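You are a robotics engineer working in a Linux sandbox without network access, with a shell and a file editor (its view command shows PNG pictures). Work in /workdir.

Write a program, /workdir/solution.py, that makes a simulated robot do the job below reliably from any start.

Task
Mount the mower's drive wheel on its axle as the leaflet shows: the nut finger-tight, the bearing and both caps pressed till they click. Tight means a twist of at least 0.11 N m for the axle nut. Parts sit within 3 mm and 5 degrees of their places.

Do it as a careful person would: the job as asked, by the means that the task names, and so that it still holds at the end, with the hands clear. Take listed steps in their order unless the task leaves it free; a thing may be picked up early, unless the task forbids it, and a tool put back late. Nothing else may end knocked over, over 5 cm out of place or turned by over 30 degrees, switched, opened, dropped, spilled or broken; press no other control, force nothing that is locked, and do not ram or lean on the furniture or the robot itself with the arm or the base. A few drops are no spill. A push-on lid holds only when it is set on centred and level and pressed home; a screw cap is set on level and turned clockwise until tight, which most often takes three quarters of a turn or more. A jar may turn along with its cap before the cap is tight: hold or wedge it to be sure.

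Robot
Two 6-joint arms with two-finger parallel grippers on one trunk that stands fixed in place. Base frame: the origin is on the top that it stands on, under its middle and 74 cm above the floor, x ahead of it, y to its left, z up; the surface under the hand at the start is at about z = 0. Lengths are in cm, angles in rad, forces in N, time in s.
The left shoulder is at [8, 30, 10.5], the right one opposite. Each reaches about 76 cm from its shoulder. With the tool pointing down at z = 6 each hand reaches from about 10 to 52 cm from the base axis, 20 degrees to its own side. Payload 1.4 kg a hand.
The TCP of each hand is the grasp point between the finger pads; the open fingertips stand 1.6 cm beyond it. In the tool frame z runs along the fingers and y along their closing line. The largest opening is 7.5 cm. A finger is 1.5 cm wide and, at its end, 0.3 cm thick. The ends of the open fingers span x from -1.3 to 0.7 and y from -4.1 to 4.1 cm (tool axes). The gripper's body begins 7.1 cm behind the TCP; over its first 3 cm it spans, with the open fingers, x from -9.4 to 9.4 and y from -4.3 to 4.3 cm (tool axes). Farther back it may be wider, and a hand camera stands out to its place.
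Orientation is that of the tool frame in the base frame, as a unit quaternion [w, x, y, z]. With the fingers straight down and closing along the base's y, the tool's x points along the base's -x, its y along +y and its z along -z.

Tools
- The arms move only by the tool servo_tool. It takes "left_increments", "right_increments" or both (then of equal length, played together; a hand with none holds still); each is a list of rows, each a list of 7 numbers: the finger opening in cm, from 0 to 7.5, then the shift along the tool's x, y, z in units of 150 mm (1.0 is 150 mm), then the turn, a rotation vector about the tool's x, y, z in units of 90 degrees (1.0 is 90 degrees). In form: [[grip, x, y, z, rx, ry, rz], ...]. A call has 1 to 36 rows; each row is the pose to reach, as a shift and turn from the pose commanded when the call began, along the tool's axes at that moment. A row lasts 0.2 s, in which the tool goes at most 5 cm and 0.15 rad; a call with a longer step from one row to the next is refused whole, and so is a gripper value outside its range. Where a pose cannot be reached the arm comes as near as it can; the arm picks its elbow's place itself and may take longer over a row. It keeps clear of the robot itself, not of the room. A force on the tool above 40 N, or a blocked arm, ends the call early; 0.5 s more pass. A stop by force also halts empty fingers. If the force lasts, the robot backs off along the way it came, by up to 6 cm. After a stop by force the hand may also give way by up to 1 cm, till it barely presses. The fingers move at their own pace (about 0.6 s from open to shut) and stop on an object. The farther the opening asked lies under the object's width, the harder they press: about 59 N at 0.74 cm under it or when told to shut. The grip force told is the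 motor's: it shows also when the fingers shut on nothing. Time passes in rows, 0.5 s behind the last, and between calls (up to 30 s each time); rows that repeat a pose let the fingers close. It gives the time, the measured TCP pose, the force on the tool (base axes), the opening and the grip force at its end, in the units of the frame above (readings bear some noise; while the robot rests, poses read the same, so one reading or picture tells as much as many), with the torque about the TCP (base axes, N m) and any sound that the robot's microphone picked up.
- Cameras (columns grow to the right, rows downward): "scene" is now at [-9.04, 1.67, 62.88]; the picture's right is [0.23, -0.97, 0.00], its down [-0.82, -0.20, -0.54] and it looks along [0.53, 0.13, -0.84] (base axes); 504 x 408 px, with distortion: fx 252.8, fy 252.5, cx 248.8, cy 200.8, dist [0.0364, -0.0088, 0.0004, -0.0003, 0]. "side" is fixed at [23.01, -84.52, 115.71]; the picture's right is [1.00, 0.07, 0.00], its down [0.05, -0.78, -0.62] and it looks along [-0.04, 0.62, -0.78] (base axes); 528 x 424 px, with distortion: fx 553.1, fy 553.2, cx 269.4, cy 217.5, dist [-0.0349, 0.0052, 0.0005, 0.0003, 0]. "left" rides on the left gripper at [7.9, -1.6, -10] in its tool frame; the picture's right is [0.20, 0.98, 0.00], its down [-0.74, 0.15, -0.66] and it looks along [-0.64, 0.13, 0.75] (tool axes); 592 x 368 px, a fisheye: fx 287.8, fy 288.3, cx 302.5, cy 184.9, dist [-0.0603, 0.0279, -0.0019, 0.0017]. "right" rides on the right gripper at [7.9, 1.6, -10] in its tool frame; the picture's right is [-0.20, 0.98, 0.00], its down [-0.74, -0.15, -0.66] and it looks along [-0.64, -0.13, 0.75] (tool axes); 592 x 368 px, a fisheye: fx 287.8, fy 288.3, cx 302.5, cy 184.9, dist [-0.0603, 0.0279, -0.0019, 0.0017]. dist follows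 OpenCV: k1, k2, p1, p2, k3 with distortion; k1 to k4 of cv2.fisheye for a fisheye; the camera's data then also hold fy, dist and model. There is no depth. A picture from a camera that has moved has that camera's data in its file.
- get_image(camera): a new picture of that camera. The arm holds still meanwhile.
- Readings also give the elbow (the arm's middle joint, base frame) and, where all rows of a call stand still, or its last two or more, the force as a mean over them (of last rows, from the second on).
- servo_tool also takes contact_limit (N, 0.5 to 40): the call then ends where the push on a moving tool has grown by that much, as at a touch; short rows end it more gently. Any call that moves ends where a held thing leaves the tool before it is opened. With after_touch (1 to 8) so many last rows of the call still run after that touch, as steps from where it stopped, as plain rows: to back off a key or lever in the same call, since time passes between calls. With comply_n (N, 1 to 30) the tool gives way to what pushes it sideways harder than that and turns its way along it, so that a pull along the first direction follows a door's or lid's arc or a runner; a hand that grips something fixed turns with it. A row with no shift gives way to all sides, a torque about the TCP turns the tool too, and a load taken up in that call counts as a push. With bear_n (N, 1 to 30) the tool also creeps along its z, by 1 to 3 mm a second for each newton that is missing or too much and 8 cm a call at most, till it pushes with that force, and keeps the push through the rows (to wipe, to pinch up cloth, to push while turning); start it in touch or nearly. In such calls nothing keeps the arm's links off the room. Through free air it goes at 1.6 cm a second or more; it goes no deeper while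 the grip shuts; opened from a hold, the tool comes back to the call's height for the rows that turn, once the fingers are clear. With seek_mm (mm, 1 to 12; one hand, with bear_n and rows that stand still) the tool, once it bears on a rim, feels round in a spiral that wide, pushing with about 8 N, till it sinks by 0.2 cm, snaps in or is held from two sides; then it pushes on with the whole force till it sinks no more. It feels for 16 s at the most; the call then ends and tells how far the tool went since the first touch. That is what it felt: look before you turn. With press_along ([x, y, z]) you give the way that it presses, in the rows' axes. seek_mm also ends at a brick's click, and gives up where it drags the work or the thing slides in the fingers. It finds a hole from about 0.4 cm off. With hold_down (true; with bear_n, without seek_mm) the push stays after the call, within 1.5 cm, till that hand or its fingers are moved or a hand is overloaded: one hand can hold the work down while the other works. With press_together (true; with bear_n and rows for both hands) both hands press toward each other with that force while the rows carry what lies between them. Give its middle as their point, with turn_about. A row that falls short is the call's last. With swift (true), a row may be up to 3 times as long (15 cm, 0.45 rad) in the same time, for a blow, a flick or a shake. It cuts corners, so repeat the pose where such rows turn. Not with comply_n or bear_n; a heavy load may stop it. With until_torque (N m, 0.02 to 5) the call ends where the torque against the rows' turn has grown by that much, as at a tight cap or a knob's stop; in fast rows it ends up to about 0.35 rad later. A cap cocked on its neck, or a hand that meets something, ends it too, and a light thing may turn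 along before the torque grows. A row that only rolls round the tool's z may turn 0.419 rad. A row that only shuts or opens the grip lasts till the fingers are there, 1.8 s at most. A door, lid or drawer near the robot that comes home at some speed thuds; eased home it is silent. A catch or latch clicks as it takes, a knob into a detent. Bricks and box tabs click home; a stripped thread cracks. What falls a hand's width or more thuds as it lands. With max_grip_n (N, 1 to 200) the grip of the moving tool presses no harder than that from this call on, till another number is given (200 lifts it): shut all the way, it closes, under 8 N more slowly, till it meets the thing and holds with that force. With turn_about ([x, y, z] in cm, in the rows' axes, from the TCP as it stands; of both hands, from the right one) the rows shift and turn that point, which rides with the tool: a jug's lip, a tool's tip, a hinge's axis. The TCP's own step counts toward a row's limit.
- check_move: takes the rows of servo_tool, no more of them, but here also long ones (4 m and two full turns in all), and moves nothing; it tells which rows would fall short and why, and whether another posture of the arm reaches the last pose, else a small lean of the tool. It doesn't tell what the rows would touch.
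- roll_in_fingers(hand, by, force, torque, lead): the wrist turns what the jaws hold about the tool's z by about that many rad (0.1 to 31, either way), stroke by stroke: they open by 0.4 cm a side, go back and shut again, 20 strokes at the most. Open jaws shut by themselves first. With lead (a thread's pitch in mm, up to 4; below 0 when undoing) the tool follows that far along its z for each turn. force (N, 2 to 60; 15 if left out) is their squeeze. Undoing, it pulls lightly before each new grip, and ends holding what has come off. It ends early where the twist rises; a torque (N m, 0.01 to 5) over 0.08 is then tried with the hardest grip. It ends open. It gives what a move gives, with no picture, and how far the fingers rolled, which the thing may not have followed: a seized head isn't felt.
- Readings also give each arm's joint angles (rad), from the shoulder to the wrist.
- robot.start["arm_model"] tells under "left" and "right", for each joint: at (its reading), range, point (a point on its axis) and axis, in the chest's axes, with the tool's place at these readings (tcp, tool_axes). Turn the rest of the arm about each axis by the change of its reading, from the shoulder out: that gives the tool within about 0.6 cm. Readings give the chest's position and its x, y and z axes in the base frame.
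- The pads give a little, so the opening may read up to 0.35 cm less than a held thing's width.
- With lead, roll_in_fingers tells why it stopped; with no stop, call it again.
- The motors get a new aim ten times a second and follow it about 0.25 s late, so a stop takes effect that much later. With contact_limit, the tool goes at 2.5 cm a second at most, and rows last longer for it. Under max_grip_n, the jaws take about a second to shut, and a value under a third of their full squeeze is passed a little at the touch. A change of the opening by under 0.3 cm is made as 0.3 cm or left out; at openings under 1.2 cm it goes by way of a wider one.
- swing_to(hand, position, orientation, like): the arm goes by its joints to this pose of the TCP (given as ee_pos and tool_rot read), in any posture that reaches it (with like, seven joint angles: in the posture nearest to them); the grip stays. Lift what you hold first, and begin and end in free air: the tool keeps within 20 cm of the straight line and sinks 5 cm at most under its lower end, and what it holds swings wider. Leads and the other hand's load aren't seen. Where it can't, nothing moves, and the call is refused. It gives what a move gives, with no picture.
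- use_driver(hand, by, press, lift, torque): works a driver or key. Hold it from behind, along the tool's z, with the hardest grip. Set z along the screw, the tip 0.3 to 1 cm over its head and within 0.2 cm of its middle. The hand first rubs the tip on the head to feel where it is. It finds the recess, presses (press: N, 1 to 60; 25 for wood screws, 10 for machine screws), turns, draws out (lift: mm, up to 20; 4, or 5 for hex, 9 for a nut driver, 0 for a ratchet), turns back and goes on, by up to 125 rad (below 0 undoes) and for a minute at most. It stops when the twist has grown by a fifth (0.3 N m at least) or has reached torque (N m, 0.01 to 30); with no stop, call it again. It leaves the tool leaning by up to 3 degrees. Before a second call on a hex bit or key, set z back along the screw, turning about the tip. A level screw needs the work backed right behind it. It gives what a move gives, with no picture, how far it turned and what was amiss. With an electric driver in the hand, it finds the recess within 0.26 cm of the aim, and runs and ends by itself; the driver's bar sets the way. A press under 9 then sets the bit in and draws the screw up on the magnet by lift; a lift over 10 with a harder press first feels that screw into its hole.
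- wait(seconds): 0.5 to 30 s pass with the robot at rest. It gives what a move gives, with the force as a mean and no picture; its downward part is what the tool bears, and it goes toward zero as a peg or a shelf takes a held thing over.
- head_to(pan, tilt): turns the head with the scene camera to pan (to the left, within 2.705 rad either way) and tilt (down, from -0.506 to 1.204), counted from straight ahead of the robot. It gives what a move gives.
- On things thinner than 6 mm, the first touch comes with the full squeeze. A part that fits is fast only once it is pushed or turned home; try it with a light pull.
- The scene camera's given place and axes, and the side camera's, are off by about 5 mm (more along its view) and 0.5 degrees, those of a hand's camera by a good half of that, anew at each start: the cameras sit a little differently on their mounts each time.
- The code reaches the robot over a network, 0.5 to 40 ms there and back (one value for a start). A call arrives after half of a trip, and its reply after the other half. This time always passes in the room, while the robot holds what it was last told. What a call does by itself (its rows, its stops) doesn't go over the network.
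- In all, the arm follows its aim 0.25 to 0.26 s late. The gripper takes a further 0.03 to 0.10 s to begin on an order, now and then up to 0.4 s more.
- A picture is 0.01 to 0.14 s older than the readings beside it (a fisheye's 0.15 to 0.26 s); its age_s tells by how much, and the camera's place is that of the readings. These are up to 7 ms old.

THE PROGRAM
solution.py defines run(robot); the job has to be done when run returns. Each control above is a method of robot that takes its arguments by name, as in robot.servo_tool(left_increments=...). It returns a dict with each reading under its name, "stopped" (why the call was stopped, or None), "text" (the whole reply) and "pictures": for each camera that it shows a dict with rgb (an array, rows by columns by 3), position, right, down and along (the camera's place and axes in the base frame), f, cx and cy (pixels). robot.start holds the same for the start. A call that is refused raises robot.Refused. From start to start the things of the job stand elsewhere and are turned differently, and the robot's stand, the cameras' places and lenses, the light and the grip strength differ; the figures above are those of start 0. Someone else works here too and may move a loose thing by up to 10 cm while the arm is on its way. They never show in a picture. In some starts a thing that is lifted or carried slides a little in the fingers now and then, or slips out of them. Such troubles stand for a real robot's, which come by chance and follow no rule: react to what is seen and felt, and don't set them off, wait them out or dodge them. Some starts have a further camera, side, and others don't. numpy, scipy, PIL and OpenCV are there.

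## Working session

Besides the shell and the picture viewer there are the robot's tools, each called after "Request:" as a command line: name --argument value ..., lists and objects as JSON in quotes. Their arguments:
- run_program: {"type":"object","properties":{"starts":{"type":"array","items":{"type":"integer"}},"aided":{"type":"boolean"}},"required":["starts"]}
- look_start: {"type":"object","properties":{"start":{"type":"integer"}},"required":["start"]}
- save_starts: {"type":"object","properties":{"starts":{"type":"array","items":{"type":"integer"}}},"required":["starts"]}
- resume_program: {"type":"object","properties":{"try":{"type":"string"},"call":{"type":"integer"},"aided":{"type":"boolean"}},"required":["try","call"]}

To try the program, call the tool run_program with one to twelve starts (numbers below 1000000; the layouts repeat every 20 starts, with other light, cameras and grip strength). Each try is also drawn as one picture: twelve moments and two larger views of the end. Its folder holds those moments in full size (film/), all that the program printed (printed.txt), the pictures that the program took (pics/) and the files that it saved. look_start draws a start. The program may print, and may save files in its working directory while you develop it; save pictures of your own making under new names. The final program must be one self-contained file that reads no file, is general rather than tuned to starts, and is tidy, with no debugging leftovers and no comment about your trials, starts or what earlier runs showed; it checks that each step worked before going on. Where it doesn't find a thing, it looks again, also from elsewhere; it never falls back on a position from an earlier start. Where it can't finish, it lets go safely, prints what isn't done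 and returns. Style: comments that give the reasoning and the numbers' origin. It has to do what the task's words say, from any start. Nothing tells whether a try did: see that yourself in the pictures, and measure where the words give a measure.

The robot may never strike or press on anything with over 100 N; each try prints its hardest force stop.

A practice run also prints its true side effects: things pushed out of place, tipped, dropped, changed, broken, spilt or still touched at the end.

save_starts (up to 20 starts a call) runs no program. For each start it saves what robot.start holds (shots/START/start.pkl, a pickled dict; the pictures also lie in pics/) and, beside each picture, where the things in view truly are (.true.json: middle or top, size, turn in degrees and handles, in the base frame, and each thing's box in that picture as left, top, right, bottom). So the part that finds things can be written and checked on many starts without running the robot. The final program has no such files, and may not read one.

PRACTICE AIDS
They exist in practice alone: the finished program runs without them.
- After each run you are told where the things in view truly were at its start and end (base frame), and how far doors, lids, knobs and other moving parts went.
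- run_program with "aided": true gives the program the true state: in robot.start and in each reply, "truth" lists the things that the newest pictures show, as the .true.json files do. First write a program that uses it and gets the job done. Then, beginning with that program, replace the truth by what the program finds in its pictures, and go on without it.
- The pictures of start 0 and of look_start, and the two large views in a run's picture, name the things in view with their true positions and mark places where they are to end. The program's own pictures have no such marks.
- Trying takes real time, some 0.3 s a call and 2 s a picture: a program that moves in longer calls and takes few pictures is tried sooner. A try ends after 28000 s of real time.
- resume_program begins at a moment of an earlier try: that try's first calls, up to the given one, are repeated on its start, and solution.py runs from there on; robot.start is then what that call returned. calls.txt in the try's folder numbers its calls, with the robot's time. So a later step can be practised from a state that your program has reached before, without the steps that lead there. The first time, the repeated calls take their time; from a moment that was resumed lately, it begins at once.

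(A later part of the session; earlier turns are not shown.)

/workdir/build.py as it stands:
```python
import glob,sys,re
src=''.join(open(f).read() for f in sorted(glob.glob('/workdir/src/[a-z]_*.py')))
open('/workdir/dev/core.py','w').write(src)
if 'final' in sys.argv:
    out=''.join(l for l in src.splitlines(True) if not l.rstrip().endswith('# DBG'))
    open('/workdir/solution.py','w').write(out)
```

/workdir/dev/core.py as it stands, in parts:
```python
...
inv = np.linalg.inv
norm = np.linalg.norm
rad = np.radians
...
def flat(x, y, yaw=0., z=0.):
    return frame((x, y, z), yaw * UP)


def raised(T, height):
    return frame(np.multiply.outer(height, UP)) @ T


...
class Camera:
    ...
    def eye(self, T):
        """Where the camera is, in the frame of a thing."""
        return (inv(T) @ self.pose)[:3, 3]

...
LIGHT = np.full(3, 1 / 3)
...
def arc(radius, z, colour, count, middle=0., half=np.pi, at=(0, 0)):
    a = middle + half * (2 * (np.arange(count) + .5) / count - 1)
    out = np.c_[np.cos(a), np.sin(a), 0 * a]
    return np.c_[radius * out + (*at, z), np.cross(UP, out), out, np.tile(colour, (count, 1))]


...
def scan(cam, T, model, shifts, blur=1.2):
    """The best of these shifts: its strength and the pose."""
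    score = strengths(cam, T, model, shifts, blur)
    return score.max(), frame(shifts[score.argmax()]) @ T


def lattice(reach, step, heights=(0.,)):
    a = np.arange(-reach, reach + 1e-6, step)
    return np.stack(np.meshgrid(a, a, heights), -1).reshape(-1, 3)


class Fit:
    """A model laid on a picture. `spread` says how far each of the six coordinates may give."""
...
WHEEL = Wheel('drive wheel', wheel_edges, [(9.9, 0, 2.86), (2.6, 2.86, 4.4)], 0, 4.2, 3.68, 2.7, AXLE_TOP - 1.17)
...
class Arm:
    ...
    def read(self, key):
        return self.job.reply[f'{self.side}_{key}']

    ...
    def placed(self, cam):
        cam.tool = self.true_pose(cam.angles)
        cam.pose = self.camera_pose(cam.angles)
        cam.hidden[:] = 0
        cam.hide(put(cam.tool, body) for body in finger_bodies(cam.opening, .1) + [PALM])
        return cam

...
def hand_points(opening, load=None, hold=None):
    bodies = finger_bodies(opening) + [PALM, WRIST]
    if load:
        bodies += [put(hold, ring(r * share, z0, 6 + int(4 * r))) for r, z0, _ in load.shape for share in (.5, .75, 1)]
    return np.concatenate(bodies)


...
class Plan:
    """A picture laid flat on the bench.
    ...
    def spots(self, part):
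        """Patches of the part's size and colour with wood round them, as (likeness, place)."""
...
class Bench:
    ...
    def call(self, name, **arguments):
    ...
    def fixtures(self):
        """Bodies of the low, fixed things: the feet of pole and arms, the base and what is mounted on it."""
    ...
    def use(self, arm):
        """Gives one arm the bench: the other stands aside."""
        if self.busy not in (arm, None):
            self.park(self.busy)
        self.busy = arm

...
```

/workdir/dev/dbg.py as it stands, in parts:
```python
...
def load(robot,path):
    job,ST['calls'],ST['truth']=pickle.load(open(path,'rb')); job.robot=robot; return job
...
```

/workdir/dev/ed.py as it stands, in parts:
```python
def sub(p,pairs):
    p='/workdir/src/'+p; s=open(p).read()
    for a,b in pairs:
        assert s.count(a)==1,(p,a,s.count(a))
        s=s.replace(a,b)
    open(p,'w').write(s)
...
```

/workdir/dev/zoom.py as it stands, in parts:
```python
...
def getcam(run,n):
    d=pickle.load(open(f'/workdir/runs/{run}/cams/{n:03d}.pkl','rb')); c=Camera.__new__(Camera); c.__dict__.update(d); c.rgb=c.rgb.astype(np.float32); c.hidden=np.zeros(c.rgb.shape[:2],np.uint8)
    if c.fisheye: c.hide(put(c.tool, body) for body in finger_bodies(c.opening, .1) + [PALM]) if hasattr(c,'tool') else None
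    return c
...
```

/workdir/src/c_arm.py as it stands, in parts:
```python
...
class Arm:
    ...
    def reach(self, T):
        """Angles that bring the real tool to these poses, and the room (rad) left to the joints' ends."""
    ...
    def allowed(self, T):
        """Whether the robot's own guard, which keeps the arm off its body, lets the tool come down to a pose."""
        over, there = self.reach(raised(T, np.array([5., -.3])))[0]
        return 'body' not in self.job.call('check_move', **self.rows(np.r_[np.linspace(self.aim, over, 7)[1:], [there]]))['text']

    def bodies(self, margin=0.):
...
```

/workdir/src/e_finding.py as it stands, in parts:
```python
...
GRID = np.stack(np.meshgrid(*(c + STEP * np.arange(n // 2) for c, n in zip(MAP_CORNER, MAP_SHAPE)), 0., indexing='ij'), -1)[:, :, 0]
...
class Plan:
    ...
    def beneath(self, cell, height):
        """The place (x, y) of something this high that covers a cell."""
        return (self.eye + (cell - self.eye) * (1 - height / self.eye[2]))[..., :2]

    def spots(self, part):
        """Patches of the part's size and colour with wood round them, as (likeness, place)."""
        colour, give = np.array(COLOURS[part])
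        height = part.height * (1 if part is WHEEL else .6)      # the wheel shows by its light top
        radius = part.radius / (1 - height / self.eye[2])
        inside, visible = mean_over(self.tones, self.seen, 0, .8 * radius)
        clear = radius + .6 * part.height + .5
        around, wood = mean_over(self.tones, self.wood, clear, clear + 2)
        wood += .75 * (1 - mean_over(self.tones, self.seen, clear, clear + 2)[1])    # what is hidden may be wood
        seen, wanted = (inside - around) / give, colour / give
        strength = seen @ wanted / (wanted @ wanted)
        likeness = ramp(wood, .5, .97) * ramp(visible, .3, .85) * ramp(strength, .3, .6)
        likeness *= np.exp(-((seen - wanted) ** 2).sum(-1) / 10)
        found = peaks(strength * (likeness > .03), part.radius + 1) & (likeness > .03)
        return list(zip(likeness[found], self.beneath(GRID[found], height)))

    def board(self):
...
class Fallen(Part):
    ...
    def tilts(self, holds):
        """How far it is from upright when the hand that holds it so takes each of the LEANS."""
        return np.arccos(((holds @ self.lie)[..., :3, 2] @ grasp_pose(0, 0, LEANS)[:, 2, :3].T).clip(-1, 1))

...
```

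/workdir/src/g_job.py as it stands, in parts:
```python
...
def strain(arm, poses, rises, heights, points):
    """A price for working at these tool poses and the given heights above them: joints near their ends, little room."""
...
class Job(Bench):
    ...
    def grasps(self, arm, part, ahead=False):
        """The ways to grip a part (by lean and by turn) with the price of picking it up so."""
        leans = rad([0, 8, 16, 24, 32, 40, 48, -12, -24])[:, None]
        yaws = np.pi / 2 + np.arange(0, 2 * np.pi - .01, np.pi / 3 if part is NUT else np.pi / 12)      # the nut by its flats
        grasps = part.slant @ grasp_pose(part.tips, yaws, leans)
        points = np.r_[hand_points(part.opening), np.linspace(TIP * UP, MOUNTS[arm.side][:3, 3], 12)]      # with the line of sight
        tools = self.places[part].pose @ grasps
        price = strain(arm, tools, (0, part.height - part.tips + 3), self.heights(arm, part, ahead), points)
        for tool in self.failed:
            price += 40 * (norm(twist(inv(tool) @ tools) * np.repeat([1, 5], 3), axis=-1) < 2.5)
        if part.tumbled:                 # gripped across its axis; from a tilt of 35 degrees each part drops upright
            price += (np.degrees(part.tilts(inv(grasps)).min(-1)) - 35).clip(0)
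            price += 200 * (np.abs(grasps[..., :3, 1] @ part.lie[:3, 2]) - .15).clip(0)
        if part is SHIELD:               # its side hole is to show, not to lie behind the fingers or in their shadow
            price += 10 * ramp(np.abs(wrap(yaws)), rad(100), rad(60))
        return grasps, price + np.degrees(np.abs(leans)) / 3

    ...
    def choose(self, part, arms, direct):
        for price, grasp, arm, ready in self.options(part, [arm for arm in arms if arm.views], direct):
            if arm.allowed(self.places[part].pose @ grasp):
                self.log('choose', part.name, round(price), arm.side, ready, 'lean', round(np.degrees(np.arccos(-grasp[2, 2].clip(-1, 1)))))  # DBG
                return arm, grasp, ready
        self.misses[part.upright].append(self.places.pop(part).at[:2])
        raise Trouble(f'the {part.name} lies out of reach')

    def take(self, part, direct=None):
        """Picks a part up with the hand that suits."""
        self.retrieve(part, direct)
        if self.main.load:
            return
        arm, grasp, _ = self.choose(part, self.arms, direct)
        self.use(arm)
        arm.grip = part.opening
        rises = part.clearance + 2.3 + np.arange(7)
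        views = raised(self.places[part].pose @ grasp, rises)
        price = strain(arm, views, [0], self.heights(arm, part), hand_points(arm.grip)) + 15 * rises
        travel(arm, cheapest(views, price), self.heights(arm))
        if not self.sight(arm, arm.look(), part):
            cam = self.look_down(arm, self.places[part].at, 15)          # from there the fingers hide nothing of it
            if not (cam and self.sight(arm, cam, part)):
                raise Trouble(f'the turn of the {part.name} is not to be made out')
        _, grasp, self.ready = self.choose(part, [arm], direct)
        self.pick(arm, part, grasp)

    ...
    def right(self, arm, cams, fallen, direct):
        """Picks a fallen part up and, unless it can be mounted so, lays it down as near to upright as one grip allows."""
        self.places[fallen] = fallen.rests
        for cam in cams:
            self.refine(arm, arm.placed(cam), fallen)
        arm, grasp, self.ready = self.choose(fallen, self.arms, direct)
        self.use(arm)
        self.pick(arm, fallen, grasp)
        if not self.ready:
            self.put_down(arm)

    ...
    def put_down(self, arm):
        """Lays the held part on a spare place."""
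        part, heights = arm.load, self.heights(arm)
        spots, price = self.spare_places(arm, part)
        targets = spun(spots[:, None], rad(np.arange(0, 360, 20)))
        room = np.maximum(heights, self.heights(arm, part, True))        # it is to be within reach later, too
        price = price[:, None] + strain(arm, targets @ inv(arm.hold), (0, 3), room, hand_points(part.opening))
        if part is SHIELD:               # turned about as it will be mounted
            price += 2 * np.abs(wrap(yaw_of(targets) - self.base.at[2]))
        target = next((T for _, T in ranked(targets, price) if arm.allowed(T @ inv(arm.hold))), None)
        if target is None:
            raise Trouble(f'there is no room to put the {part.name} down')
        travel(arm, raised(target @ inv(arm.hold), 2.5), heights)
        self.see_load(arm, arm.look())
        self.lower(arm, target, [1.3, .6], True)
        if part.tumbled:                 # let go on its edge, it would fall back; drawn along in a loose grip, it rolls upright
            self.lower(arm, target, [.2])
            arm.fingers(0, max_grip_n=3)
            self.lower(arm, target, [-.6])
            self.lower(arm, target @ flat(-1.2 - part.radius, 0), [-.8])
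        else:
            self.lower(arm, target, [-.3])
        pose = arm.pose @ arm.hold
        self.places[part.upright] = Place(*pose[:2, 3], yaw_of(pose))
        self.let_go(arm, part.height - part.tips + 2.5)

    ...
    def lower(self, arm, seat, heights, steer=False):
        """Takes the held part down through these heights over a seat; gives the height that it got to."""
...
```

```bash
cd /workdir && cat dev/dbg.py; ls dev
```

```text
import sys,pickle,time,os,json
sys.path.insert(0,'/workdir/dev')
import core
from core import *
np.set_printoptions(suppress=True,precision=3,linewidth=220)
Part.__reduce__=lambda s:(part_named,(s.name,))
def part_named(n): return [p for p in core.PARTS if p.name==n][0]
ST=dict(f=None,calls=0,shots=0,n=0,truth={},t0=time.time())
def log(self,*a):
    if ST['f'] is None: ST['f']=open('log.txt','w')
    print(f"[{ST['calls']} {self.reply['time_s']:.0f}s]",*a,file=ST['f'],flush=True)
def note(self,name,args,reply):
    ST['calls']+=1
    if time.time()-ST['t0']>ST.get('limit',900): raise SystemExit('real-time guard')
    for t in reply.get('truth') or []: ST['truth'][t['name']]=t
    if name=='get_image': return
    if name=='check_move':
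        if 'every row' not in reply['text']: log(self,'   check',reply['text'][:150])
        return
    for k in reply:
        if 'out of reach' in k: log(self,'   SHORT',k[:5],reply[k])
    extra={k:v for k,v in reply.items() if not k.startswith(('left','right','chest','head','time','text','truth','pict','stopped','arm_m'))}
    if reply.get('stopped') or extra or name not in('servo_tool','head_to') or any(k for k in args if not k.endswith('increments')):
        log(self,'   call',name,{k:v for k,v in args.items() if not k.endswith('increments')},'stopped:',reply.get('stopped'),extra)
def record(self,arm,cam):
    ST['shots']+=1; os.makedirs('cams',exist_ok=True)
    d=dict(cam.__dict__); d['rgb']=cam.rgb.astype(np.uint8); d.pop('hidden'); d['side']=arm.side if arm else 'scene'; d['truth']=dict(ST['truth'])
    if arm: d.update(error=arm.error.copy(),load=arm.load and arm.load.name,hold=arm.hold)
    cam.number=ST['shots']; pickle.dump(d,open(f"cams/{ST['shots']:03d}.pkl",'wb'))
def show(self,cam,tag,fit,zoom=None):
    ST['n']+=1; os.makedirs('fits',exist_ok=True)
    log(self,f"  fit {ST['n']} pic {getattr(cam,'number',0)} {tag}: share {fit.share:.2f} seen {fit.seen:.2f}",np.round(twist(fit.pose)*[1,1,1,57.3,57.3,57.3],2))
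    uv=cam.project(fit.points); lo=np.clip(uv.min(0)-25,0,[500,300]).astype(int); hi=np.clip(uv.max(0)+25,lo+20,cam.rgb.shape[1::-1]).astype(int)
    sc=min(5,560/(hi-lo)[0],400/(hi-lo)[1])
    im=cv2.resize(np.clip(cam.rgb[lo[1]:hi[1],lo[0]:hi[0],::-1]*1.4,0,255).astype(np.uint8),None,fx=sc,fy=sc,interpolation=cv2.INTER_CUBIC)
    seen=cam.sees(uv)
    for u,ok,s in zip(uv,fit.agree,seen):
        if np.abs(u).max()<3000: cv2.circle(im,tuple(np.round((u-lo+.5)*sc-.5).astype(int).tolist()),1,(0,255,0) if ok else (255,0,255) if s else (255,128,0),-1)
    if cam.fisheye: im=im[::-1,::-1]
    cv2.imwrite(f"fits/{ST['n']:03d}_{tag.replace(' ','_')}.png",im)
    pickle.dump((getattr(cam,'number',0),tag,inv(cam.pose)@fit.pose,cam.hidden.astype(bool),fit.share),open(f"fits/{ST['n']:03d}.pkl",'wb'))
def save(job,name):
    r,job.robot=job.robot,None; rep=job.reply; job.reply={k:v for k,v in rep.items() if k!='pictures'}
    pickle.dump((job,ST['calls'],ST['truth']),open(f'state_{name}.pkl','wb')); job.robot=r; job.reply=rep
    job.log('== saved',name,'at call',ST['calls'],'real',round(time.time()-ST['t0']))
def load(robot,path):
    job,ST['calls'],ST['truth']=pickle.load(open(path,'rb')); job.robot=robot; return job
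Bench.log=log; Bench.note=note; Bench.record=record; Bench.show=show; Bench.save=save
def tr(job,name):
    t=ST['truth'][name]; job.log('TRUTH',name,t['centre'],t['yaw'],t['tilt'],t['foot_top_z'])
def cheat(job,part):
    job.call('get_image',camera='scene'); t=ST['truth'][part.name]; job.places[part]=Place(*t['centre'][:2],rad(t['yaw']+{SHIELD:90,NUT:30}.get(part,0)))
def fetch(job,part):
    for k in range(3):
        try: return job.fetch(part)
        except Trouble as e:
            job.log('TROUBLE',e); a=job.busy; a.line(raised(a.wanted,2)); cheat(job,part)
def peek(job,part):
    job.busy.look(); tr(job,part.name)
__pycache__
armmask.py
cam.py
core.py
crop.py
data.py
dbg.py
drv_drop.py
drv_flip.py
drv_full.py
dry.py
ed.py
edge.py
evalspots.py
ex.py
fallback1.py
geo_board.py
geo_board2.py
geo_finger.py
geo_parts.py
geo_s.py
geo_w2.py
hole.py
hull.py
kin.py
lg.sh
maps.py
mont.py
plans.py
sag.py
sag2.py
sag3.py
sag4.py
sig.py
sig2.py
t_drop.py
t_far.py
t_hole.py
t_opt.py
t_pose.py
t_room.py
views.pkl
zoom.py
```

```bash
cd /workdir && python3 - <<'E'
import pickle,cv2,numpy as np
ims=[]
for n in (2,4,7,22,24,25):
    d=pickle.load(open(f'runs/040_start5/cams/{n:03d}.pkl','rb')); im=np.clip(d['rgb'][...,::-1]*1.3,0,255).astype(np.uint8)
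    if d['fisheye']: im=im[::-1,::-1]
    im=cv2.resize(np.ascontiguousarray(im),(560,400)); cv2.putText(im,str(n)+d['side'],(3,14),0,.5,(0,255,255)); ims.append(im)
cv2.imwrite('/tmp/a.png',np.vstack([np.hstack(ims[:3]),np.hstack(ims[3:])]))
E
```

```text
(no output)
```

View /tmp/a.png

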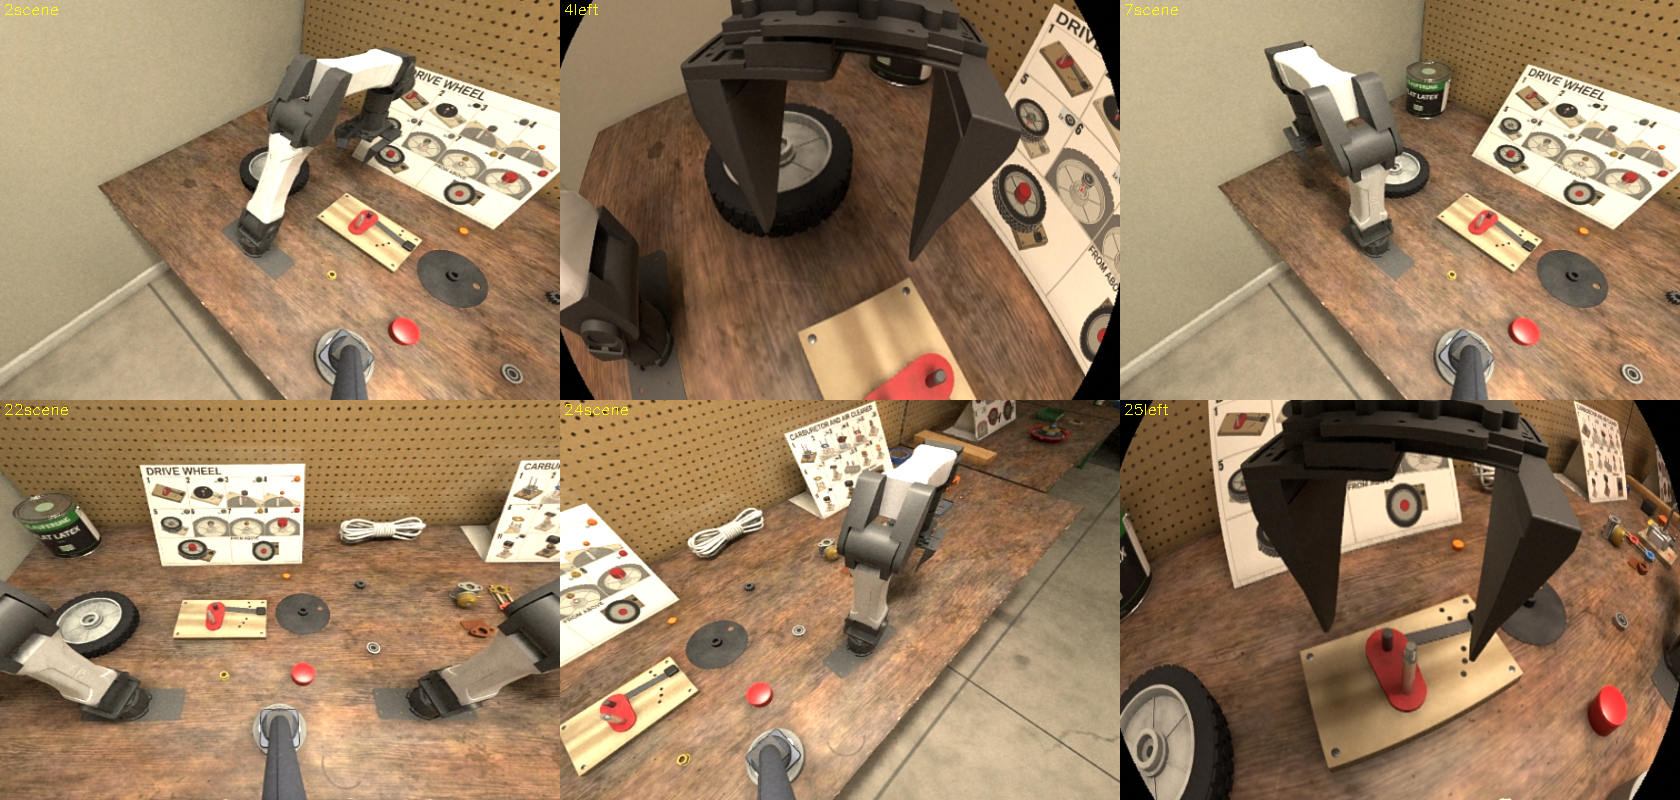

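```bash
cd /workdir && ls -d runs/*/state_surveyed.pkl | sed 's/runs\///; s/\/state.*//' | tr '\n' ' '; cat dev/zoom.py; du -sh runs; df -h /workdir | tail -1
```

```text
028_start0 028_start1 028_start12 028_start9 032_start12 032_start2 032_start4 032_start5 032_start6 032_start9 034_start10 034_start108 034_start11 034_start13 034_start14 034_start15 034_start16 034_start17 034_start18 034_start19 034_start9 037_start0 037_start1 037_start11 037_start13 037_start14 037_start15 037_start16 037_start17 037_start19 037_start3 037_start7 037_start8 038_start0 038_start1 038_start10 038_start13 038_start18 038_start2 038_start3 038_start4 038_start5 038_start6 038_start7 038_start8 039_start0 039_start1 039_start13 039_start18 039_start2 039_start3 039_start4 039_start5 039_start7 039_start8 040_start0 040_start1 040_start13 040_start18 040_start2 040_start3 040_start4 040_start5 040_start7 040_start8 import sys; sys.path.insert(0,'/workdir/dev')
from dbg import *
def getcam(run,n):
    d=pickle.load(open(f'/workdir/runs/{run}/cams/{n:03d}.pkl','rb')); c=Camera.__new__(Camera); c.__dict__.update(d); c.rgb=c.rgb.astype(np.float32); c.hidden=np.zeros(c.rgb.shape[:2],np.uint8)
    if c.fisheye: c.hide(put(c.tool, body) for body in finger_bodies(c.opening, .1) + [PALM]) if hasattr(c,'tool') else None
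    return c
def tile(cam,uv,h,text,fit=None,size=240):
    sc=size/(2*h); M=np.array([[sc,0,size/2-sc*uv[0]],[0,sc,size/2-sc*uv[1]]])
    im=cv2.warpAffine(np.clip(cam.rgb[...,::-1]*1.4,0,255).astype(np.uint8),M,(size,size),flags=cv2.INTER_CUBIC)
    if fit:
        for u,ok in zip(cam.project(fit.points),fit.agree): cv2.circle(im,tuple(np.round(M@[*u,1]).astype(int).tolist()),1,(0,255,0) if ok else (255,0,255),-1)
    im=np.ascontiguousarray(im[::-1,::-1]); cv2.putText(im,text,(3,12),0,.4,(0,255,255)); return im
def sheet(ims,c,out='/tmp/m.png'):
    while len(ims)%c: ims.append(ims[0]*0)
    cv2.imwrite(out,np.vstack([np.hstack(ims[i:i+c]) for i in range(0,len(ims),c)]))
def views(run):
    job=load(None,sorted(__import__('glob').glob(f'/workdir/runs/{run}/state_*.pkl'))[0])
    for l in open(f'/workdir/runs/{run}/log.txt'):
        if 'VIEW' in l:
            w=l.split('VIEW')[1].split(); part=part_named(' '.join(w[1:-1])); cam=getcam(run,int(w[-1]))
            arm=[a for a in job.arms if a.side==cam.side][0]; arm.error=cam.error; arm.placed(cam)
            yield part,cam,cam.truth[part.name]
21G	runs
/dev/vda        252G   23G   59G  28% /
```

```bash
cd /workdir && for r in runs/03[4789]_* runs/040_* runs/032_*; do python3 - "$r" <<'E'
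import sys,re
r=sys.argv[1]
try: L=open(r+'/log.txt').read().splitlines()
except: sys.exit()
last=None
for l in L:
    if 'believe {' in l and 'believe {}' not in l: last=l
    if '== saved surveyed' in l: break
else: sys.exit()
names=['dust shield','pinion gear','pinion cap','drive wheel','wheel bearing','axle nut','hub cap']
d=eval(last.split('believe ')[1])
print(r[5:],' '.join(f"{d[n][1]:.2f}" if n in d else '--- ' for n in names))
E
done
```

```text
037_start0 0.99 0.82 0.99 ---  1.00 0.99 0.94
037_start1 1.00 0.99 0.96 ---  0.98 0.99 0.98
037_start11 0.99 0.98 1.00 0.78 0.99 0.97 1.00
037_start13 0.99 1.00 0.99 0.96 0.97 0.97 0.96
037_start14 0.98 0.96 1.00 ---  0.99 0.98 0.98
037_start15 1.00 0.98 0.80 ---  0.97 0.97 0.99
037_start16 1.00 0.98 0.97 0.76 0.99 1.00 0.92
037_start17 0.97 0.99 0.99 ---  0.97 0.99 0.93
037_start19 1.00 0.96 0.98 ---  0.86 0.99 0.94
037_start3 0.99 1.00 0.91 1.00 0.91 0.98 1.00
037_start7 1.00 1.00 0.93 0.74 1.00 0.99 1.00
037_start8 1.00 0.95 0.99 0.99 0.93 1.00 0.93
038_start0 0.99 0.82 0.99 ---  1.00 0.99 0.94
038_start1 0.99 0.99 0.95 ---  0.98 0.99 0.99
038_start10 1.00 0.75 0.98 ---  0.99 0.94 0.99
038_start13 0.99 1.00 0.99 0.95 0.98 0.97 0.96
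038_start18 1.00 0.99 0.99 ---  0.99 0.92 0.95
038_start2 0.97 0.99 0.98 0.97 0.98 0.98 0.99
038_start3 0.98 1.00 0.92 1.00 0.92 0.97 1.00
038_start4 0.99 1.00 0.99 ---  0.98 0.97 0.99
038_start5 0.96 0.99 0.96 ---  0.97 0.99 0.91
038_start6 0.99 1.00 0.99 0.90 0.98 0.99 0.91
038_start7 1.00 1.00 0.93 0.74 0.99 0.99 1.00
038_start8 1.00 0.94 0.98 0.99 0.93 1.00 0.93
039_start0 0.99 0.82 0.99 ---  1.00 0.99 0.94
039_start1 0.99 0.99 0.96 ---  0.99 0.97 0.99
039_start13 0.99 1.00 0.98 0.93 0.99 0.97 0.96
039_start18 0.99 0.99 0.99 ---  1.00 0.92 0.94
039_start2 0.97 0.99 0.97 0.97 0.98 0.98 0.99
039_start3 0.99 1.00 0.92 1.00 0.92 0.97 1.00
039_start4 0.99 1.00 0.99 ---  0.98 0.97 0.99
039_start5 0.97 0.99 0.95 ---  0.97 0.99 0.91
039_start7 1.00 0.99 0.92 0.74 0.99 0.99 0.99
039_start8 1.00 0.96 0.99 0.99 0.92 0.99 0.93
040_start0 0.99 0.82 0.99 ---  1.00 0.99 0.94
040_start1 0.99 0.99 0.95 ---  0.98 0.98 0.99
040_start13 0.99 1.00 0.99 0.93 1.00 0.97 0.96
040_start18 0.99 0.99 0.99 ---  1.00 0.93 0.95
040_start2 0.97 0.99 0.98 0.97 0.99 0.98 0.98
040_start3 0.98 1.00 0.92 1.00 0.91 0.97 1.00
040_start4 1.00 1.00 0.99 ---  0.98 0.98 0.99
040_start5 0.97 0.99 0.95 ---  0.96 0.99 0.91
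040_start7 1.00 1.00 0.93 0.73 0.99 0.99 0.99
040_start8 1.00 0.95 0.99 0.99 0.92 1.00 0.93Traceback (most recent call last):
  File "<stdin>", line 11, in <module>
AttributeError: 'NoneType' object has no attribute 'split'
Traceback (most recent call last):
  File "<stdin>", line 11, in <module>
AttributeError: 'NoneType' object has no attribute 'split'
Traceback (most recent call last):
  File "<stdin>", line 11, in <module>
AttributeError: 'NoneType' object has no attribute 'split'
Traceback (most recent call last):
  File "<stdin>", line 11, in <module>
AttributeError: 'NoneType' object has no attribute 'split'
Traceback (most recent call last):
  File "<stdin>", line 11, in <module>
AttributeError: 'NoneType' object has no attribute 'split'
Traceback (most recent call last):
  File "<stdin>", line 11, in <module>
AttributeError: 'NoneType' object has no attribute 'split'
Traceback (most recent call last):
  File "<stdin>", line 11, in <module>
AttributeError: 'NoneType' object has no attribute 'split'
Traceback (most recent call last):
  File "<stdin>", line 11, in <module>
AttributeError: 'NoneType' object has no attribute 'split'
Traceback (most recent call last):
  File "<stdin>", line 11, in <module>
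AttributeError: 'NoneType' object has no attribute 'split'
Traceback (most recent call last):
  File "<stdin>", line 11, in <module>
AttributeError: 'NoneType' object has no attribute 'split'
Traceback (most recent call last):
  File "<stdin>", line 11, in <module>
AttributeError: 'NoneType' object has no attribute 'split'
Traceback (most recent call last):
  File "<stdin>", line 11, in <module>
AttributeError: 'NoneType' object has no attribute 'split'
Traceback (most recent call last):
  File "<stdin>", line 11, in <module>
AttributeError: 'NoneType' object has no attribute 'split'
Traceback (most recent call last):
  File "<stdin>", line 11, in <module>
AttributeError: 'NoneType' object has no attribute 'split'
Traceback (most recent call last):
  File "<stdin>", line 11, in <module>
AttributeError: 'NoneType' object has no attribute 'split'
Traceback (most recent call last):
  File "<stdin>", line 11, in <module>
AttributeError: 'NoneType' object has no attribute 'split'
Traceback (most recent call last):
  File "<stdin>", line 11, in <module>
AttributeError: 'NoneType' object has no attribute 'split'
```

```bash
cd /workdir && cat > dev/t_wheel.py <<'E'
import sys,glob,time; sys.path.insert(0,'/workdir/dev')
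from zoom import *
def true_of(run,name):
    for n in range(1,40):
        try: d=pickle.load(open(f'/workdir/runs/{run}/cams/{n:03d}.pkl','rb'))
        except: break
        if name in d['truth']: return np.array(d['truth'][name]['centre'][:2])
def rim(eye):
    return np.concatenate([arc(7.272, 4.1, LIGHT, 48)])
for run in sys.argv[1:]:
    job=load(None,f'/workdir/runs/{run}/state_surveyed.pkl'); t=true_of(run,'drive wheel')
    cams=[p.cam for p in job.overview]
    for n in range(1,22):
        c=getcam(run,n)
        if c.side!='scene':
            arm=[a for a in job.arms if a.side==c.side][0]; c.number=n; cams.append(arm.placed(c))
    good,bad=[],[]; t0=time.time()
    for cam in cams:
        for l,at in Plan(cam,job.fixtures()).spots(WHEEL):
            if min(norm(at-a.foot) for a in job.arms)>64: continue
            pose=scan(cam,flat(*at),WHEEL.edges(cam.eye(flat(*at))),lattice(4.5,.3),2)[1]
            f=Fit(cam,WHEEL.edges,pose,np.r_[.5,.5,.5,rad([1,1,.01])])
            (good if norm(f.pose[:2,3]-t)<3 else bad).append((round(f.merit),round(f.share,2),round(f.seen,2),round(float(l),2),cam.side[0] if hasattr(cam,'side') else 's',round(norm(at-t),1)))
    print(run,t,round(time.time()-t0,1),len(good),len(bad)); print('   good',sorted(good)[::-1][:4]); print('   bad ',sorted(bad)[::-1][:3],flush=True)
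E
python3 build.py; (python3 dev/t_wheel.py 037_start0 037_start1 037_start11 037_start13 037_start14 037_start15 037_start16 037_start17 037_start19 > /tmp/w1.txt 2>&1 &) ; python3 dev/t_wheel.py 037_start3 037_start7 037_start8 038_start10 038_start18 038_start2 038_start4 038_start5 038_start6 > /tmp/w2.txt 2>&1; sleep 5; cat /tmp/w1.txt /tmp/w2.txt | sed 's/np.float64(\([^)]*\))/\1/g'
```

```text
037_start0 [29.  44.9] 3.7 4 57
   good [(86, 0.98, 0.76, 0.35, 'l', 1.3), (86, 0.9, 0.88, 0.54, 's', 2.6), (75, 0.97, 0.7, 0.3, 'l', 0.9), (10, 0.48, 0.78, 0.03, 'r', 2.4)]
   bad  [(22, 0.49, 0.88, 0.08, 's', 81.0), (19, 0.45, 1.0, 0.03, 's', 82.6), (14, 0.46, 0.8, 0.03, 's', 81.5)]
037_start1 [24.8 53.2] 4.1 6 72
   good [(94, 0.99, 0.85, 0.45, 'l', 2.3), (59, 0.74, 0.83, 0.36, 's', 1.9), (34, 0.85, 0.37, 0.05, 's', 1.6), (31, 1.0, 0.27, 0.03, 'l', 0.4)]
   bad  [(34, 0.54, 1.0, 0.04, 's', 83.5), (31, 0.54, 1.0, 0.04, 's', 82.7), (24, 0.56, 1.0, 0.15, 's', 48.0)]
037_start11 [34.6 46.5] 3.2 3 61
   good [(89, 0.87, 1.0, 0.78, 'l', 1.0), (61, 0.91, 0.63, 0.08, 'l', 3.0), (32, 1.0, 0.28, 0.04, 'l', 0.8)]
   bad  [(33, 0.59, 0.89, 0.09, 's', 78.6), (33, 0.54, 1.0, 0.03, 's', 79.8), (31, 0.52, 1.0, 0.03, 's', 77.9)]
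037_start13 [38.7 39.6] 3.4 11 48
   good [(111, 0.98, 1.0, 0.73, 'l', 0.9), (99, 1.0, 0.87, 0.05, 'l', 5.5), (96, 0.99, 0.86, 0.56, 'l', 1.8), (96, 0.88, 1.0, 0.69, 's', 3.2)]
   bad  [(29, 0.49, 1.0, 0.04, 's', 77.9), (25, 0.52, 0.9, 0.05, 's', 75.2), (23, 0.5, 0.84, 0.07, 's', 73.9)]
037_start14 [38.7 54.1] 3.1 3 55
   good [(87, 0.9, 0.88, 0.03, 's', 6.0), (-4, 0.34, 0.68, 0.07, 'l', 1.5), (-16, 0.29, 0.9, 0.06, 'l', 6.9)]
   bad  [(30, 0.53, 1.0, 0.04, 's', 91.2), (27, 0.56, 1.0, 0.04, 's', 49.5), (25, 0.52, 0.89, 0.06, 's', 88.1)]
037_start15 [24.6 52.2] 3.5 6 69
   good [(90, 0.95, 0.84, 0.38, 'l', 3.0), (56, 0.74, 0.77, 0.26, 's', 2.4), (52, 1.0, 0.45, 0.05, 'l', 1.3), (38, 0.88, 0.39, 0.06, 's', 1.3)]
   bad  [(28, 0.51, 1.0, 0.06, 's', 82.4), (21, 0.48, 0.79, 0.03, 's', 96.0), (21, 0.47, 0.98, 0.2, 's', 113.3)]
037_start16 [30.9 46.9] 3.3 3 68
   good [(84, 0.91, 0.88, 0.76, 'l', 2.6), (77, 0.85, 0.85, 0.03, 's', 5.8), (73, 0.88, 0.82, 0.34, 'l', 1.8)]
   bad  [(28, 0.49, 1.0, 0.04, 's', 74.1), (22, 0.51, 1.0, 0.04, 's', 37.9), (22, 0.48, 1.0, 0.04, 's', 72.9)]
037_start17 [29.1 49.4] 3.8 1 73
   good [(83, 0.99, 0.72, 0.24, 'l', 2.0)]
   bad  [(31, 0.52, 1.0, 0.03, 's', 81.6), (28, 0.51, 1.0, 0.03, 's', 82.5), (24, 0.47, 1.0, 0.26, 's', 81.4)]
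037_start19 [26.4 45.4] 3.2 4 62
   good [(58, 0.72, 0.88, 0.03, 'r', 3.3), (46, 0.97, 0.42, 0.08, 'l', 1.2), (46, 0.78, 0.61, 0.04, 'r', 3.6), (-2, 0.43, 0.6, 0.03, 's', 5.3)]
   bad  [(31, 0.52, 1.0, 0.03, 's', 81.6), (30, 0.52, 1.0, 0.04, 's', 79.2), (26, 0.54, 0.82, 0.03, 's', 81.5)]
037_start3 [37.2 36.6] 4.2 12 62
   good [(114, 0.99, 1.0, 0.87, 'l', 0.4), (112, 0.99, 0.98, 0.78, 'l', 1.3), (106, 1.0, 0.92, 0.73, 'l', 1.6), (103, 1.0, 0.9, 0.76, 'l', 1.4)]
   bad  [(32, 0.54, 0.96, 0.07, 's', 71.2), (23, 0.5, 0.92, 0.06, 's', 71.7), (16, 0.43, 1.0, 0.03, 's', 72.1)]
037_start7 [29.7 48. ] 4.3 8 75
   good [(111, 0.97, 1.0, 0.74, 'l', 1.1), (91, 0.99, 0.81, 0.2, 'l', 2.8), (75, 0.89, 0.76, 0.03, 'r', 2.7), (71, 0.84, 0.8, 0.11, 's', 3.6)]
   bad  [(33, 0.54, 1.0, 0.11, 's', 77.6), (27, 0.5, 1.0, 0.04, 's', 75.5), (25, 0.48, 1.0, 0.04, 's', 75.5)]
037_start8 [34.6 37.3] 3.4 12 57
   good [(116, 1.0, 1.0, 0.7, 'l', 3.0), (96, 1.0, 0.82, 0.37, 'l', 1.3), (96, 0.89, 1.0, 0.99, 's', 1.2), (92, 1.0, 0.8, 0.24, 'l', 1.6)]
   bad  [(22, 0.5, 0.89, 0.04, 's', 75.1), (18, 0.48, 0.77, 0.03, 's', 77.3), (7, 0.43, 1.0, 0.07, 's', 41.1)]
038_start10 [26.9 46.3] 3.8 6 68
   good [(77, 0.83, 0.86, 0.04, 'r', 1.9), (73, 0.86, 0.81, 0.19, 's', 2.5), (43, 0.98, 0.39, 0.04, 'l', 0.9), (41, 0.97, 0.38, 0.07, 'l', 0.8)]
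   bad  [(26, 0.5, 0.9, 0.07, 's', 82.8), (23, 0.5, 0.88, 0.04, 's', 82.0), (18, 0.51, 0.69, 0.04, 's', 82.0)]
038_start18 [28.  39.9] 3.6 7 75
   good [(73, 0.95, 0.78, 0.35, 'l', 2.0), (65, 0.99, 0.58, 0.25, 'l', 0.8), (63, 0.98, 0.57, 0.25, 'l', 0.8), (58, 0.76, 0.81, 0.03, 's', 4.4)]
   bad  [(22, 0.5, 0.79, 0.06, 's', 81.8), (22, 0.47, 1.0, 0.03, 's', 80.2), (21, 0.5, 0.8, 0.04, 's', 81.8)]
038_start2 [19.1 62.4] 3.2 5 48
   good [(111, 0.97, 1.0, 0.64, 'l', 0.4), (94, 0.86, 1.0, 0.97, 's', 2.2), (92, 0.99, 0.82, 0.23, 'l', 2.0), (73, 0.99, 0.64, 0.09, 'l', 1.7)]
   bad  [(20, 0.46, 0.94, 0.03, 's', 99.1), (18, 0.47, 1.0, 0.03, 's', 41.4), (16, 0.48, 1.0, 0.03, 's', 60.8)]
038_start4 [31.8 61.1] 3.2 4 63
   good [(77, 0.98, 0.68, 0.26, 'l', 0.8), (70, 1.0, 0.6, 0.19, 'l', 0.9), (66, 0.77, 0.85, 0.4, 's', 2.4), (31, 0.52, 0.9, 0.05, 'l', 4.9)]
   bad  [(38, 0.57, 0.98, 0.21, 's', 122.4), (35, 0.57, 1.0, 0.35, 's', 54.5), (33, 0.55, 1.0, 0.05, 's', 55.8)]
038_start5 [27.1 45.3] 3.2 6 61
   good [(89, 0.95, 0.82, 0.25, 's', 2.7), (62, 0.85, 0.68, 0.03, 'r', 2.1), (43, 1.0, 0.37, 0.06, 'l', 0.7), (42, 1.0, 0.37, 0.06, 'l', 0.7)]
   bad  [(34, 0.55, 1.0, 0.03, 's', 81.2), (23, 0.5, 0.88, 0.03, 's', 80.8), (22, 0.52, 1.0, 0.08, 's', 54.2)]
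038_start6 [30.3 38. ] 3.3 9 63
   good [(112, 0.97, 1.0, 0.73, 'l', 2.5), (98, 0.89, 1.0, 0.9, 's', 1.7), (90, 0.95, 0.89, 0.5, 'l', 1.2), (71, 0.88, 0.74, 0.04, 's', 3.4)]
   bad  [(29, 0.53, 0.91, 0.05, 's', 77.2), (24, 0.5, 0.88, 0.08, 's', 76.3), (24, 0.47, 1.0, 0.04, 's', 80.0)]
```

```bash
cd /workdir && sed -n 112,126p runs/040_start18/log.txt | cut -c1-260; grep -h "SHORT" runs/03[4-9]_*/log.txt runs/040_*/log.txt | sed 's/^\[[^]]*\] *//; s/short by.*//' | sed 's/row [0-9, ]* (row [0-9]*:/ROWS/' | sort | uniq -c; grep -c SHORT runs/03[4-9]_*/log.txt runs/040_*/log.txt | grep -v ":0"; sed -n 84,92p runs/040_start18/calls.txt | cut -c1-300
```

```text
[84 203s]   fit 33 pic 31 fallen pinion cap: share 0.57 seen 1.00 [ 4.11 18.23  0.14  0.02 -0.02 94.56]
[84 203s] calibrate left [0.5 2.1 1.  2.  0.6 1.8 0.8 1.1 0.5 1.7 1.4 2. ] dq [-0.37  0.2   0.27 -0.99 -1.81 -2.08  0.4   0.75] foot [-0.53 -0.45 -0.01] [ 0.13 -0.8 ] mount [-0.01  0.16 -0.08] last [ 4.051 18.262  1.668  0.144]
[85 203s]    check right hand would fall short: row 6, 7 (row 6: the arm would meet the other arm; short by 9.5 cm and 0.227 rad; no clear posture reaches the last pose 
[85 203s] choose fallen pinion cap 86 right False lean 32
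[85 203s]   travel left 2196 [[3.6, 13.1, 12.1], [11.2, 49.3, 24.0], [11.2, 49.3, 15.0]]
[87 236s]   travel right 355 [[4.1, 17.4, 5.4]]
[89 244s]    SHORT right row 9 (row 9: the arm would meet the robot's body; short by 2.0 cm and 0.035 rad)
[89 244s] TRUTH pinion cap [4.4, 18.7, 0.9] 179.0 84 [-0.5, 2.3]
[89 244s] TROUBLE pinion cap the right arm fell short of [ 4.1 17.4  5.4]
[92 248s]   travel right 110 [[9.6, 11.9, 12.0], [11.2, -49.3, 15.0], [11.2, -49.3, 15.0]]
[94 256s]   travel left 3277 [[11.2, 49.3, 15.0], [3.6, 13.2, 24.0], [3.6, 13.2, 12.0]]
[97 263s]   travel left 127 [[3.6, 13.2, 12.0], [3.6, 13.2, 24.0], [3.6, 13.2, 12.0]]
[100 271s]   travel left 477 [[3.6, 13.2, 12.0]]
[102 275s] WHERE pinion cap [ 4.2 17.8  1. ]
[102 275s] TRUTH pinion cap [4.4, 18.7, 0.9] 179.0 84 [-0.5, 2.3]
      2 SHORT right ROWS joint 4, 6 at its end (1 is at the shoulder); 
    219 SHORT right ROWS the arm would meet the robot's body; 
runs/036_start13/log.txt:2
runs/040_start18/log.txt:219
84 203.0 s get_image
85 227.3 s check_move
86 232.7 s servo_tool
87 235.6 s servo_tool
88 241.0 s servo_tool
89 243.5 s servo_tool
90 244.4 s servo_tool
91 245.7 s servo_tool
92 248.0 s servo_tool
```

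```bash
cd /workdir && cat dev/ed.py && cp -r src /tmp/src_040 && python3 - <<'E'
import sys; sys.path.insert(0,'dev')
from ed import *
sub('src/e_finding.py',[("""        return list(zip(likeness[found], self.beneath(GRID[found], height)))
""","""        spots = zip(likeness[found], self.beneath(GRID[found], height))
        return [self.wheel(*spot) if part is WHEEL else spot for spot in spots]

    def wheel(self, likeness, at):
        \"\"\"The wheel seldom has bare wood all round it, so its edges decide: they score over 50, those of other things under 40.\"\"\"
        pose = scan(self.cam, flat(*at), WHEEL.edges(self.cam.eye(flat(*at))), lattice(4.5, .3), 2)[1]
        fit = Fit(self.cam, WHEEL.edges, pose, np.r_[.5, .5, .3, rad([1, 1, .01])])
        return (np.tanh(fit.merit / 55), fit.pose[:2, 3]) if fit.merit > 40 else (likeness / 2, at)
""")])
sub('src/c_arm.py',[("""        \"\"\"Whether the robot's own guard, which keeps the arm off its body, lets the tool come down to a pose.\"\"\"
        over, there = self.reach(raised(T, np.array([5., -.3])))[0]
        return 'body' not in self.job.call('check_move', **self.rows(np.r_[np.linspace(self.aim, over, 7)[1:], [there]]))['text']
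""","""        \"\"\"Whether the guard that keeps the arm off the rest of the robot lets the tool come down to a pose.\"\"\"
        over, there = self.reach(raised(T, np.array([5., -.3])))[0]
        rows = self.rows(np.r_[np.linspace(self.aim, over, 7)[1:], [there]])
        return 'would meet' not in self.job.call('check_move', **rows)['text']
"""),
("""            if str(len(piece)) in re.findall(r'\\d+', short.partition('(')[0]):
""","""            if 'would meet' in short or str(len(piece)) in re.findall(r'\\d+', short.partition('(')[0]):
""")])
sub('src/g_job.py',[("""[arm for arm in arms if arm.views], direct):
            if arm.allowed""","""[arm for arm in arms if arm.views], direct):
            self.use(arm)
            if arm.allowed"""),
("""        arm, grasp, _ = self.choose(part, self.arms, direct)
        self.use(arm)
""","""        arm, grasp, _ = self.choose(part, self.arms, direct)
"""),
("""        arm, grasp, self.ready = self.choose(fallen, self.arms, direct)
        self.use(arm)
""","""        arm, grasp, self.ready = self.choose(fallen, self.arms, direct)
"""),
("""            price += (np.degrees(part.tilts(inv(grasps)).min(-1)) - 35).clip(0)
""","""            price += 2.5 * (np.degrees(part.tilts(inv(grasps)).min(-1)) - 35).clip(0)
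"""),
("""        price = price[:, None] + strain(arm, targets @ inv(arm.hold), (0, 3), room, hand_points(part.opening))
""","""        drag = flat(-(1.2 + part.radius) * part.tumbled, 0)
        ends = np.stack([targets, targets @ drag]) @ inv(arm.hold)
        price = price[:, None] + strain(arm, ends, (0, 3), room, hand_points(part.opening)).max(0)
"""),
("""            self.lower(arm, target @ flat(-1.2 - part.radius, 0), [-.8])
""","""            self.lower(arm, target @ drag, [-.8])
""")])
E
python3 build.py; grep -n "def spots" -A24 src/e_finding.py | tail -12; grep -h "check " runs/03[4-9]_*/log.txt runs/040_*/log.txt | grep -o "would meet the [a-z']* [a-z]*" | sort | uniq -c;  grep -c "other arm" runs/03[4-9]_*/log.txt runs/040_*/log.txt | grep -v ":0"
```

```text
def sub(p,pairs):
    p='/workdir/src/'+p; s=open(p).read()
    for a,b in pairs:
        assert s.count(a)==1,(p,a,s.count(a))
        s=s.replace(a,b)
    open(p,'w').write(s)
def between(p,a,b,new):
    p='/workdir/src/'+p; s=open(p).read(); assert s.count(a)==1,(a,s.count(a)); i=s.index(a); j=s.index(b,i+1) if b else len(s)
    open(p,'w').write(s[:i]+new+s[j:])
73-        found = peaks(strength * (likeness > .03), part.radius + 1) & (likeness > .03)
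74-        return list(zip(likeness[found], self.beneath(GRID[found], height)))
75-
76-    def board(self):
77-        """The best fit of the base round the reddest patches: one of them is its arm."""
78-        red = mean_over(self.tones * self.seen[..., None], np.ones_like(self.seen), 0, 4.5)[0][..., 0]
79-        found = peaks(red, 5) & (red > .1)
80-        tries = []
81-        for middle in self.beneath(GRID[found][np.argsort(-red[found])[:4]], ARM_TOP):
82-            for yaw in rad(np.arange(0, 360, 4)):
83-                T = flat(*middle, yaw) @ flat(-SHAFT_X / 2, 0)
84-                tries.append(scan(self.cam, T, base_edges(self.cam.eye(T)), lattice(1.6, .4)))
     55 would meet the other arm
    768 would meet the robot's body
runs/034_start10/log.txt:1
runs/034_start11/log.txt:1
runs/037_start0/log.txt:1
runs/037_start11/log.txt:1
runs/037_start3/log.txt:2
runs/037_start7/log.txt:10
runs/038_start13/log.txt:8
runs/038_start18/log.txt:2
runs/038_start3/log.txt:2
runs/038_start5/log.txt:2
runs/038_start6/log.txt:1
runs/038_start7/log.txt:1
runs/038_start8/log.txt:2
runs/040_start0/log.txt:1
runs/040_start1/log.txt:2
runs/040_start18/log.txt:9
runs/040_start3/log.txt:2
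runs/040_start5/log.txt:3
runs/040_start7/log.txt:2
runs/040_start8/log.txt:2Traceback (most recent call last):
  File "<stdin>", line 3, in <module>
  File "/workdir/dev/ed.py", line 2, in sub
    p='/workdir/src/'+p; s=open(p).read()
                           ~~~~^^^
FileNotFoundError: [Errno 2] No such file or directory: '/workdir/src/src/e_finding.py'
```

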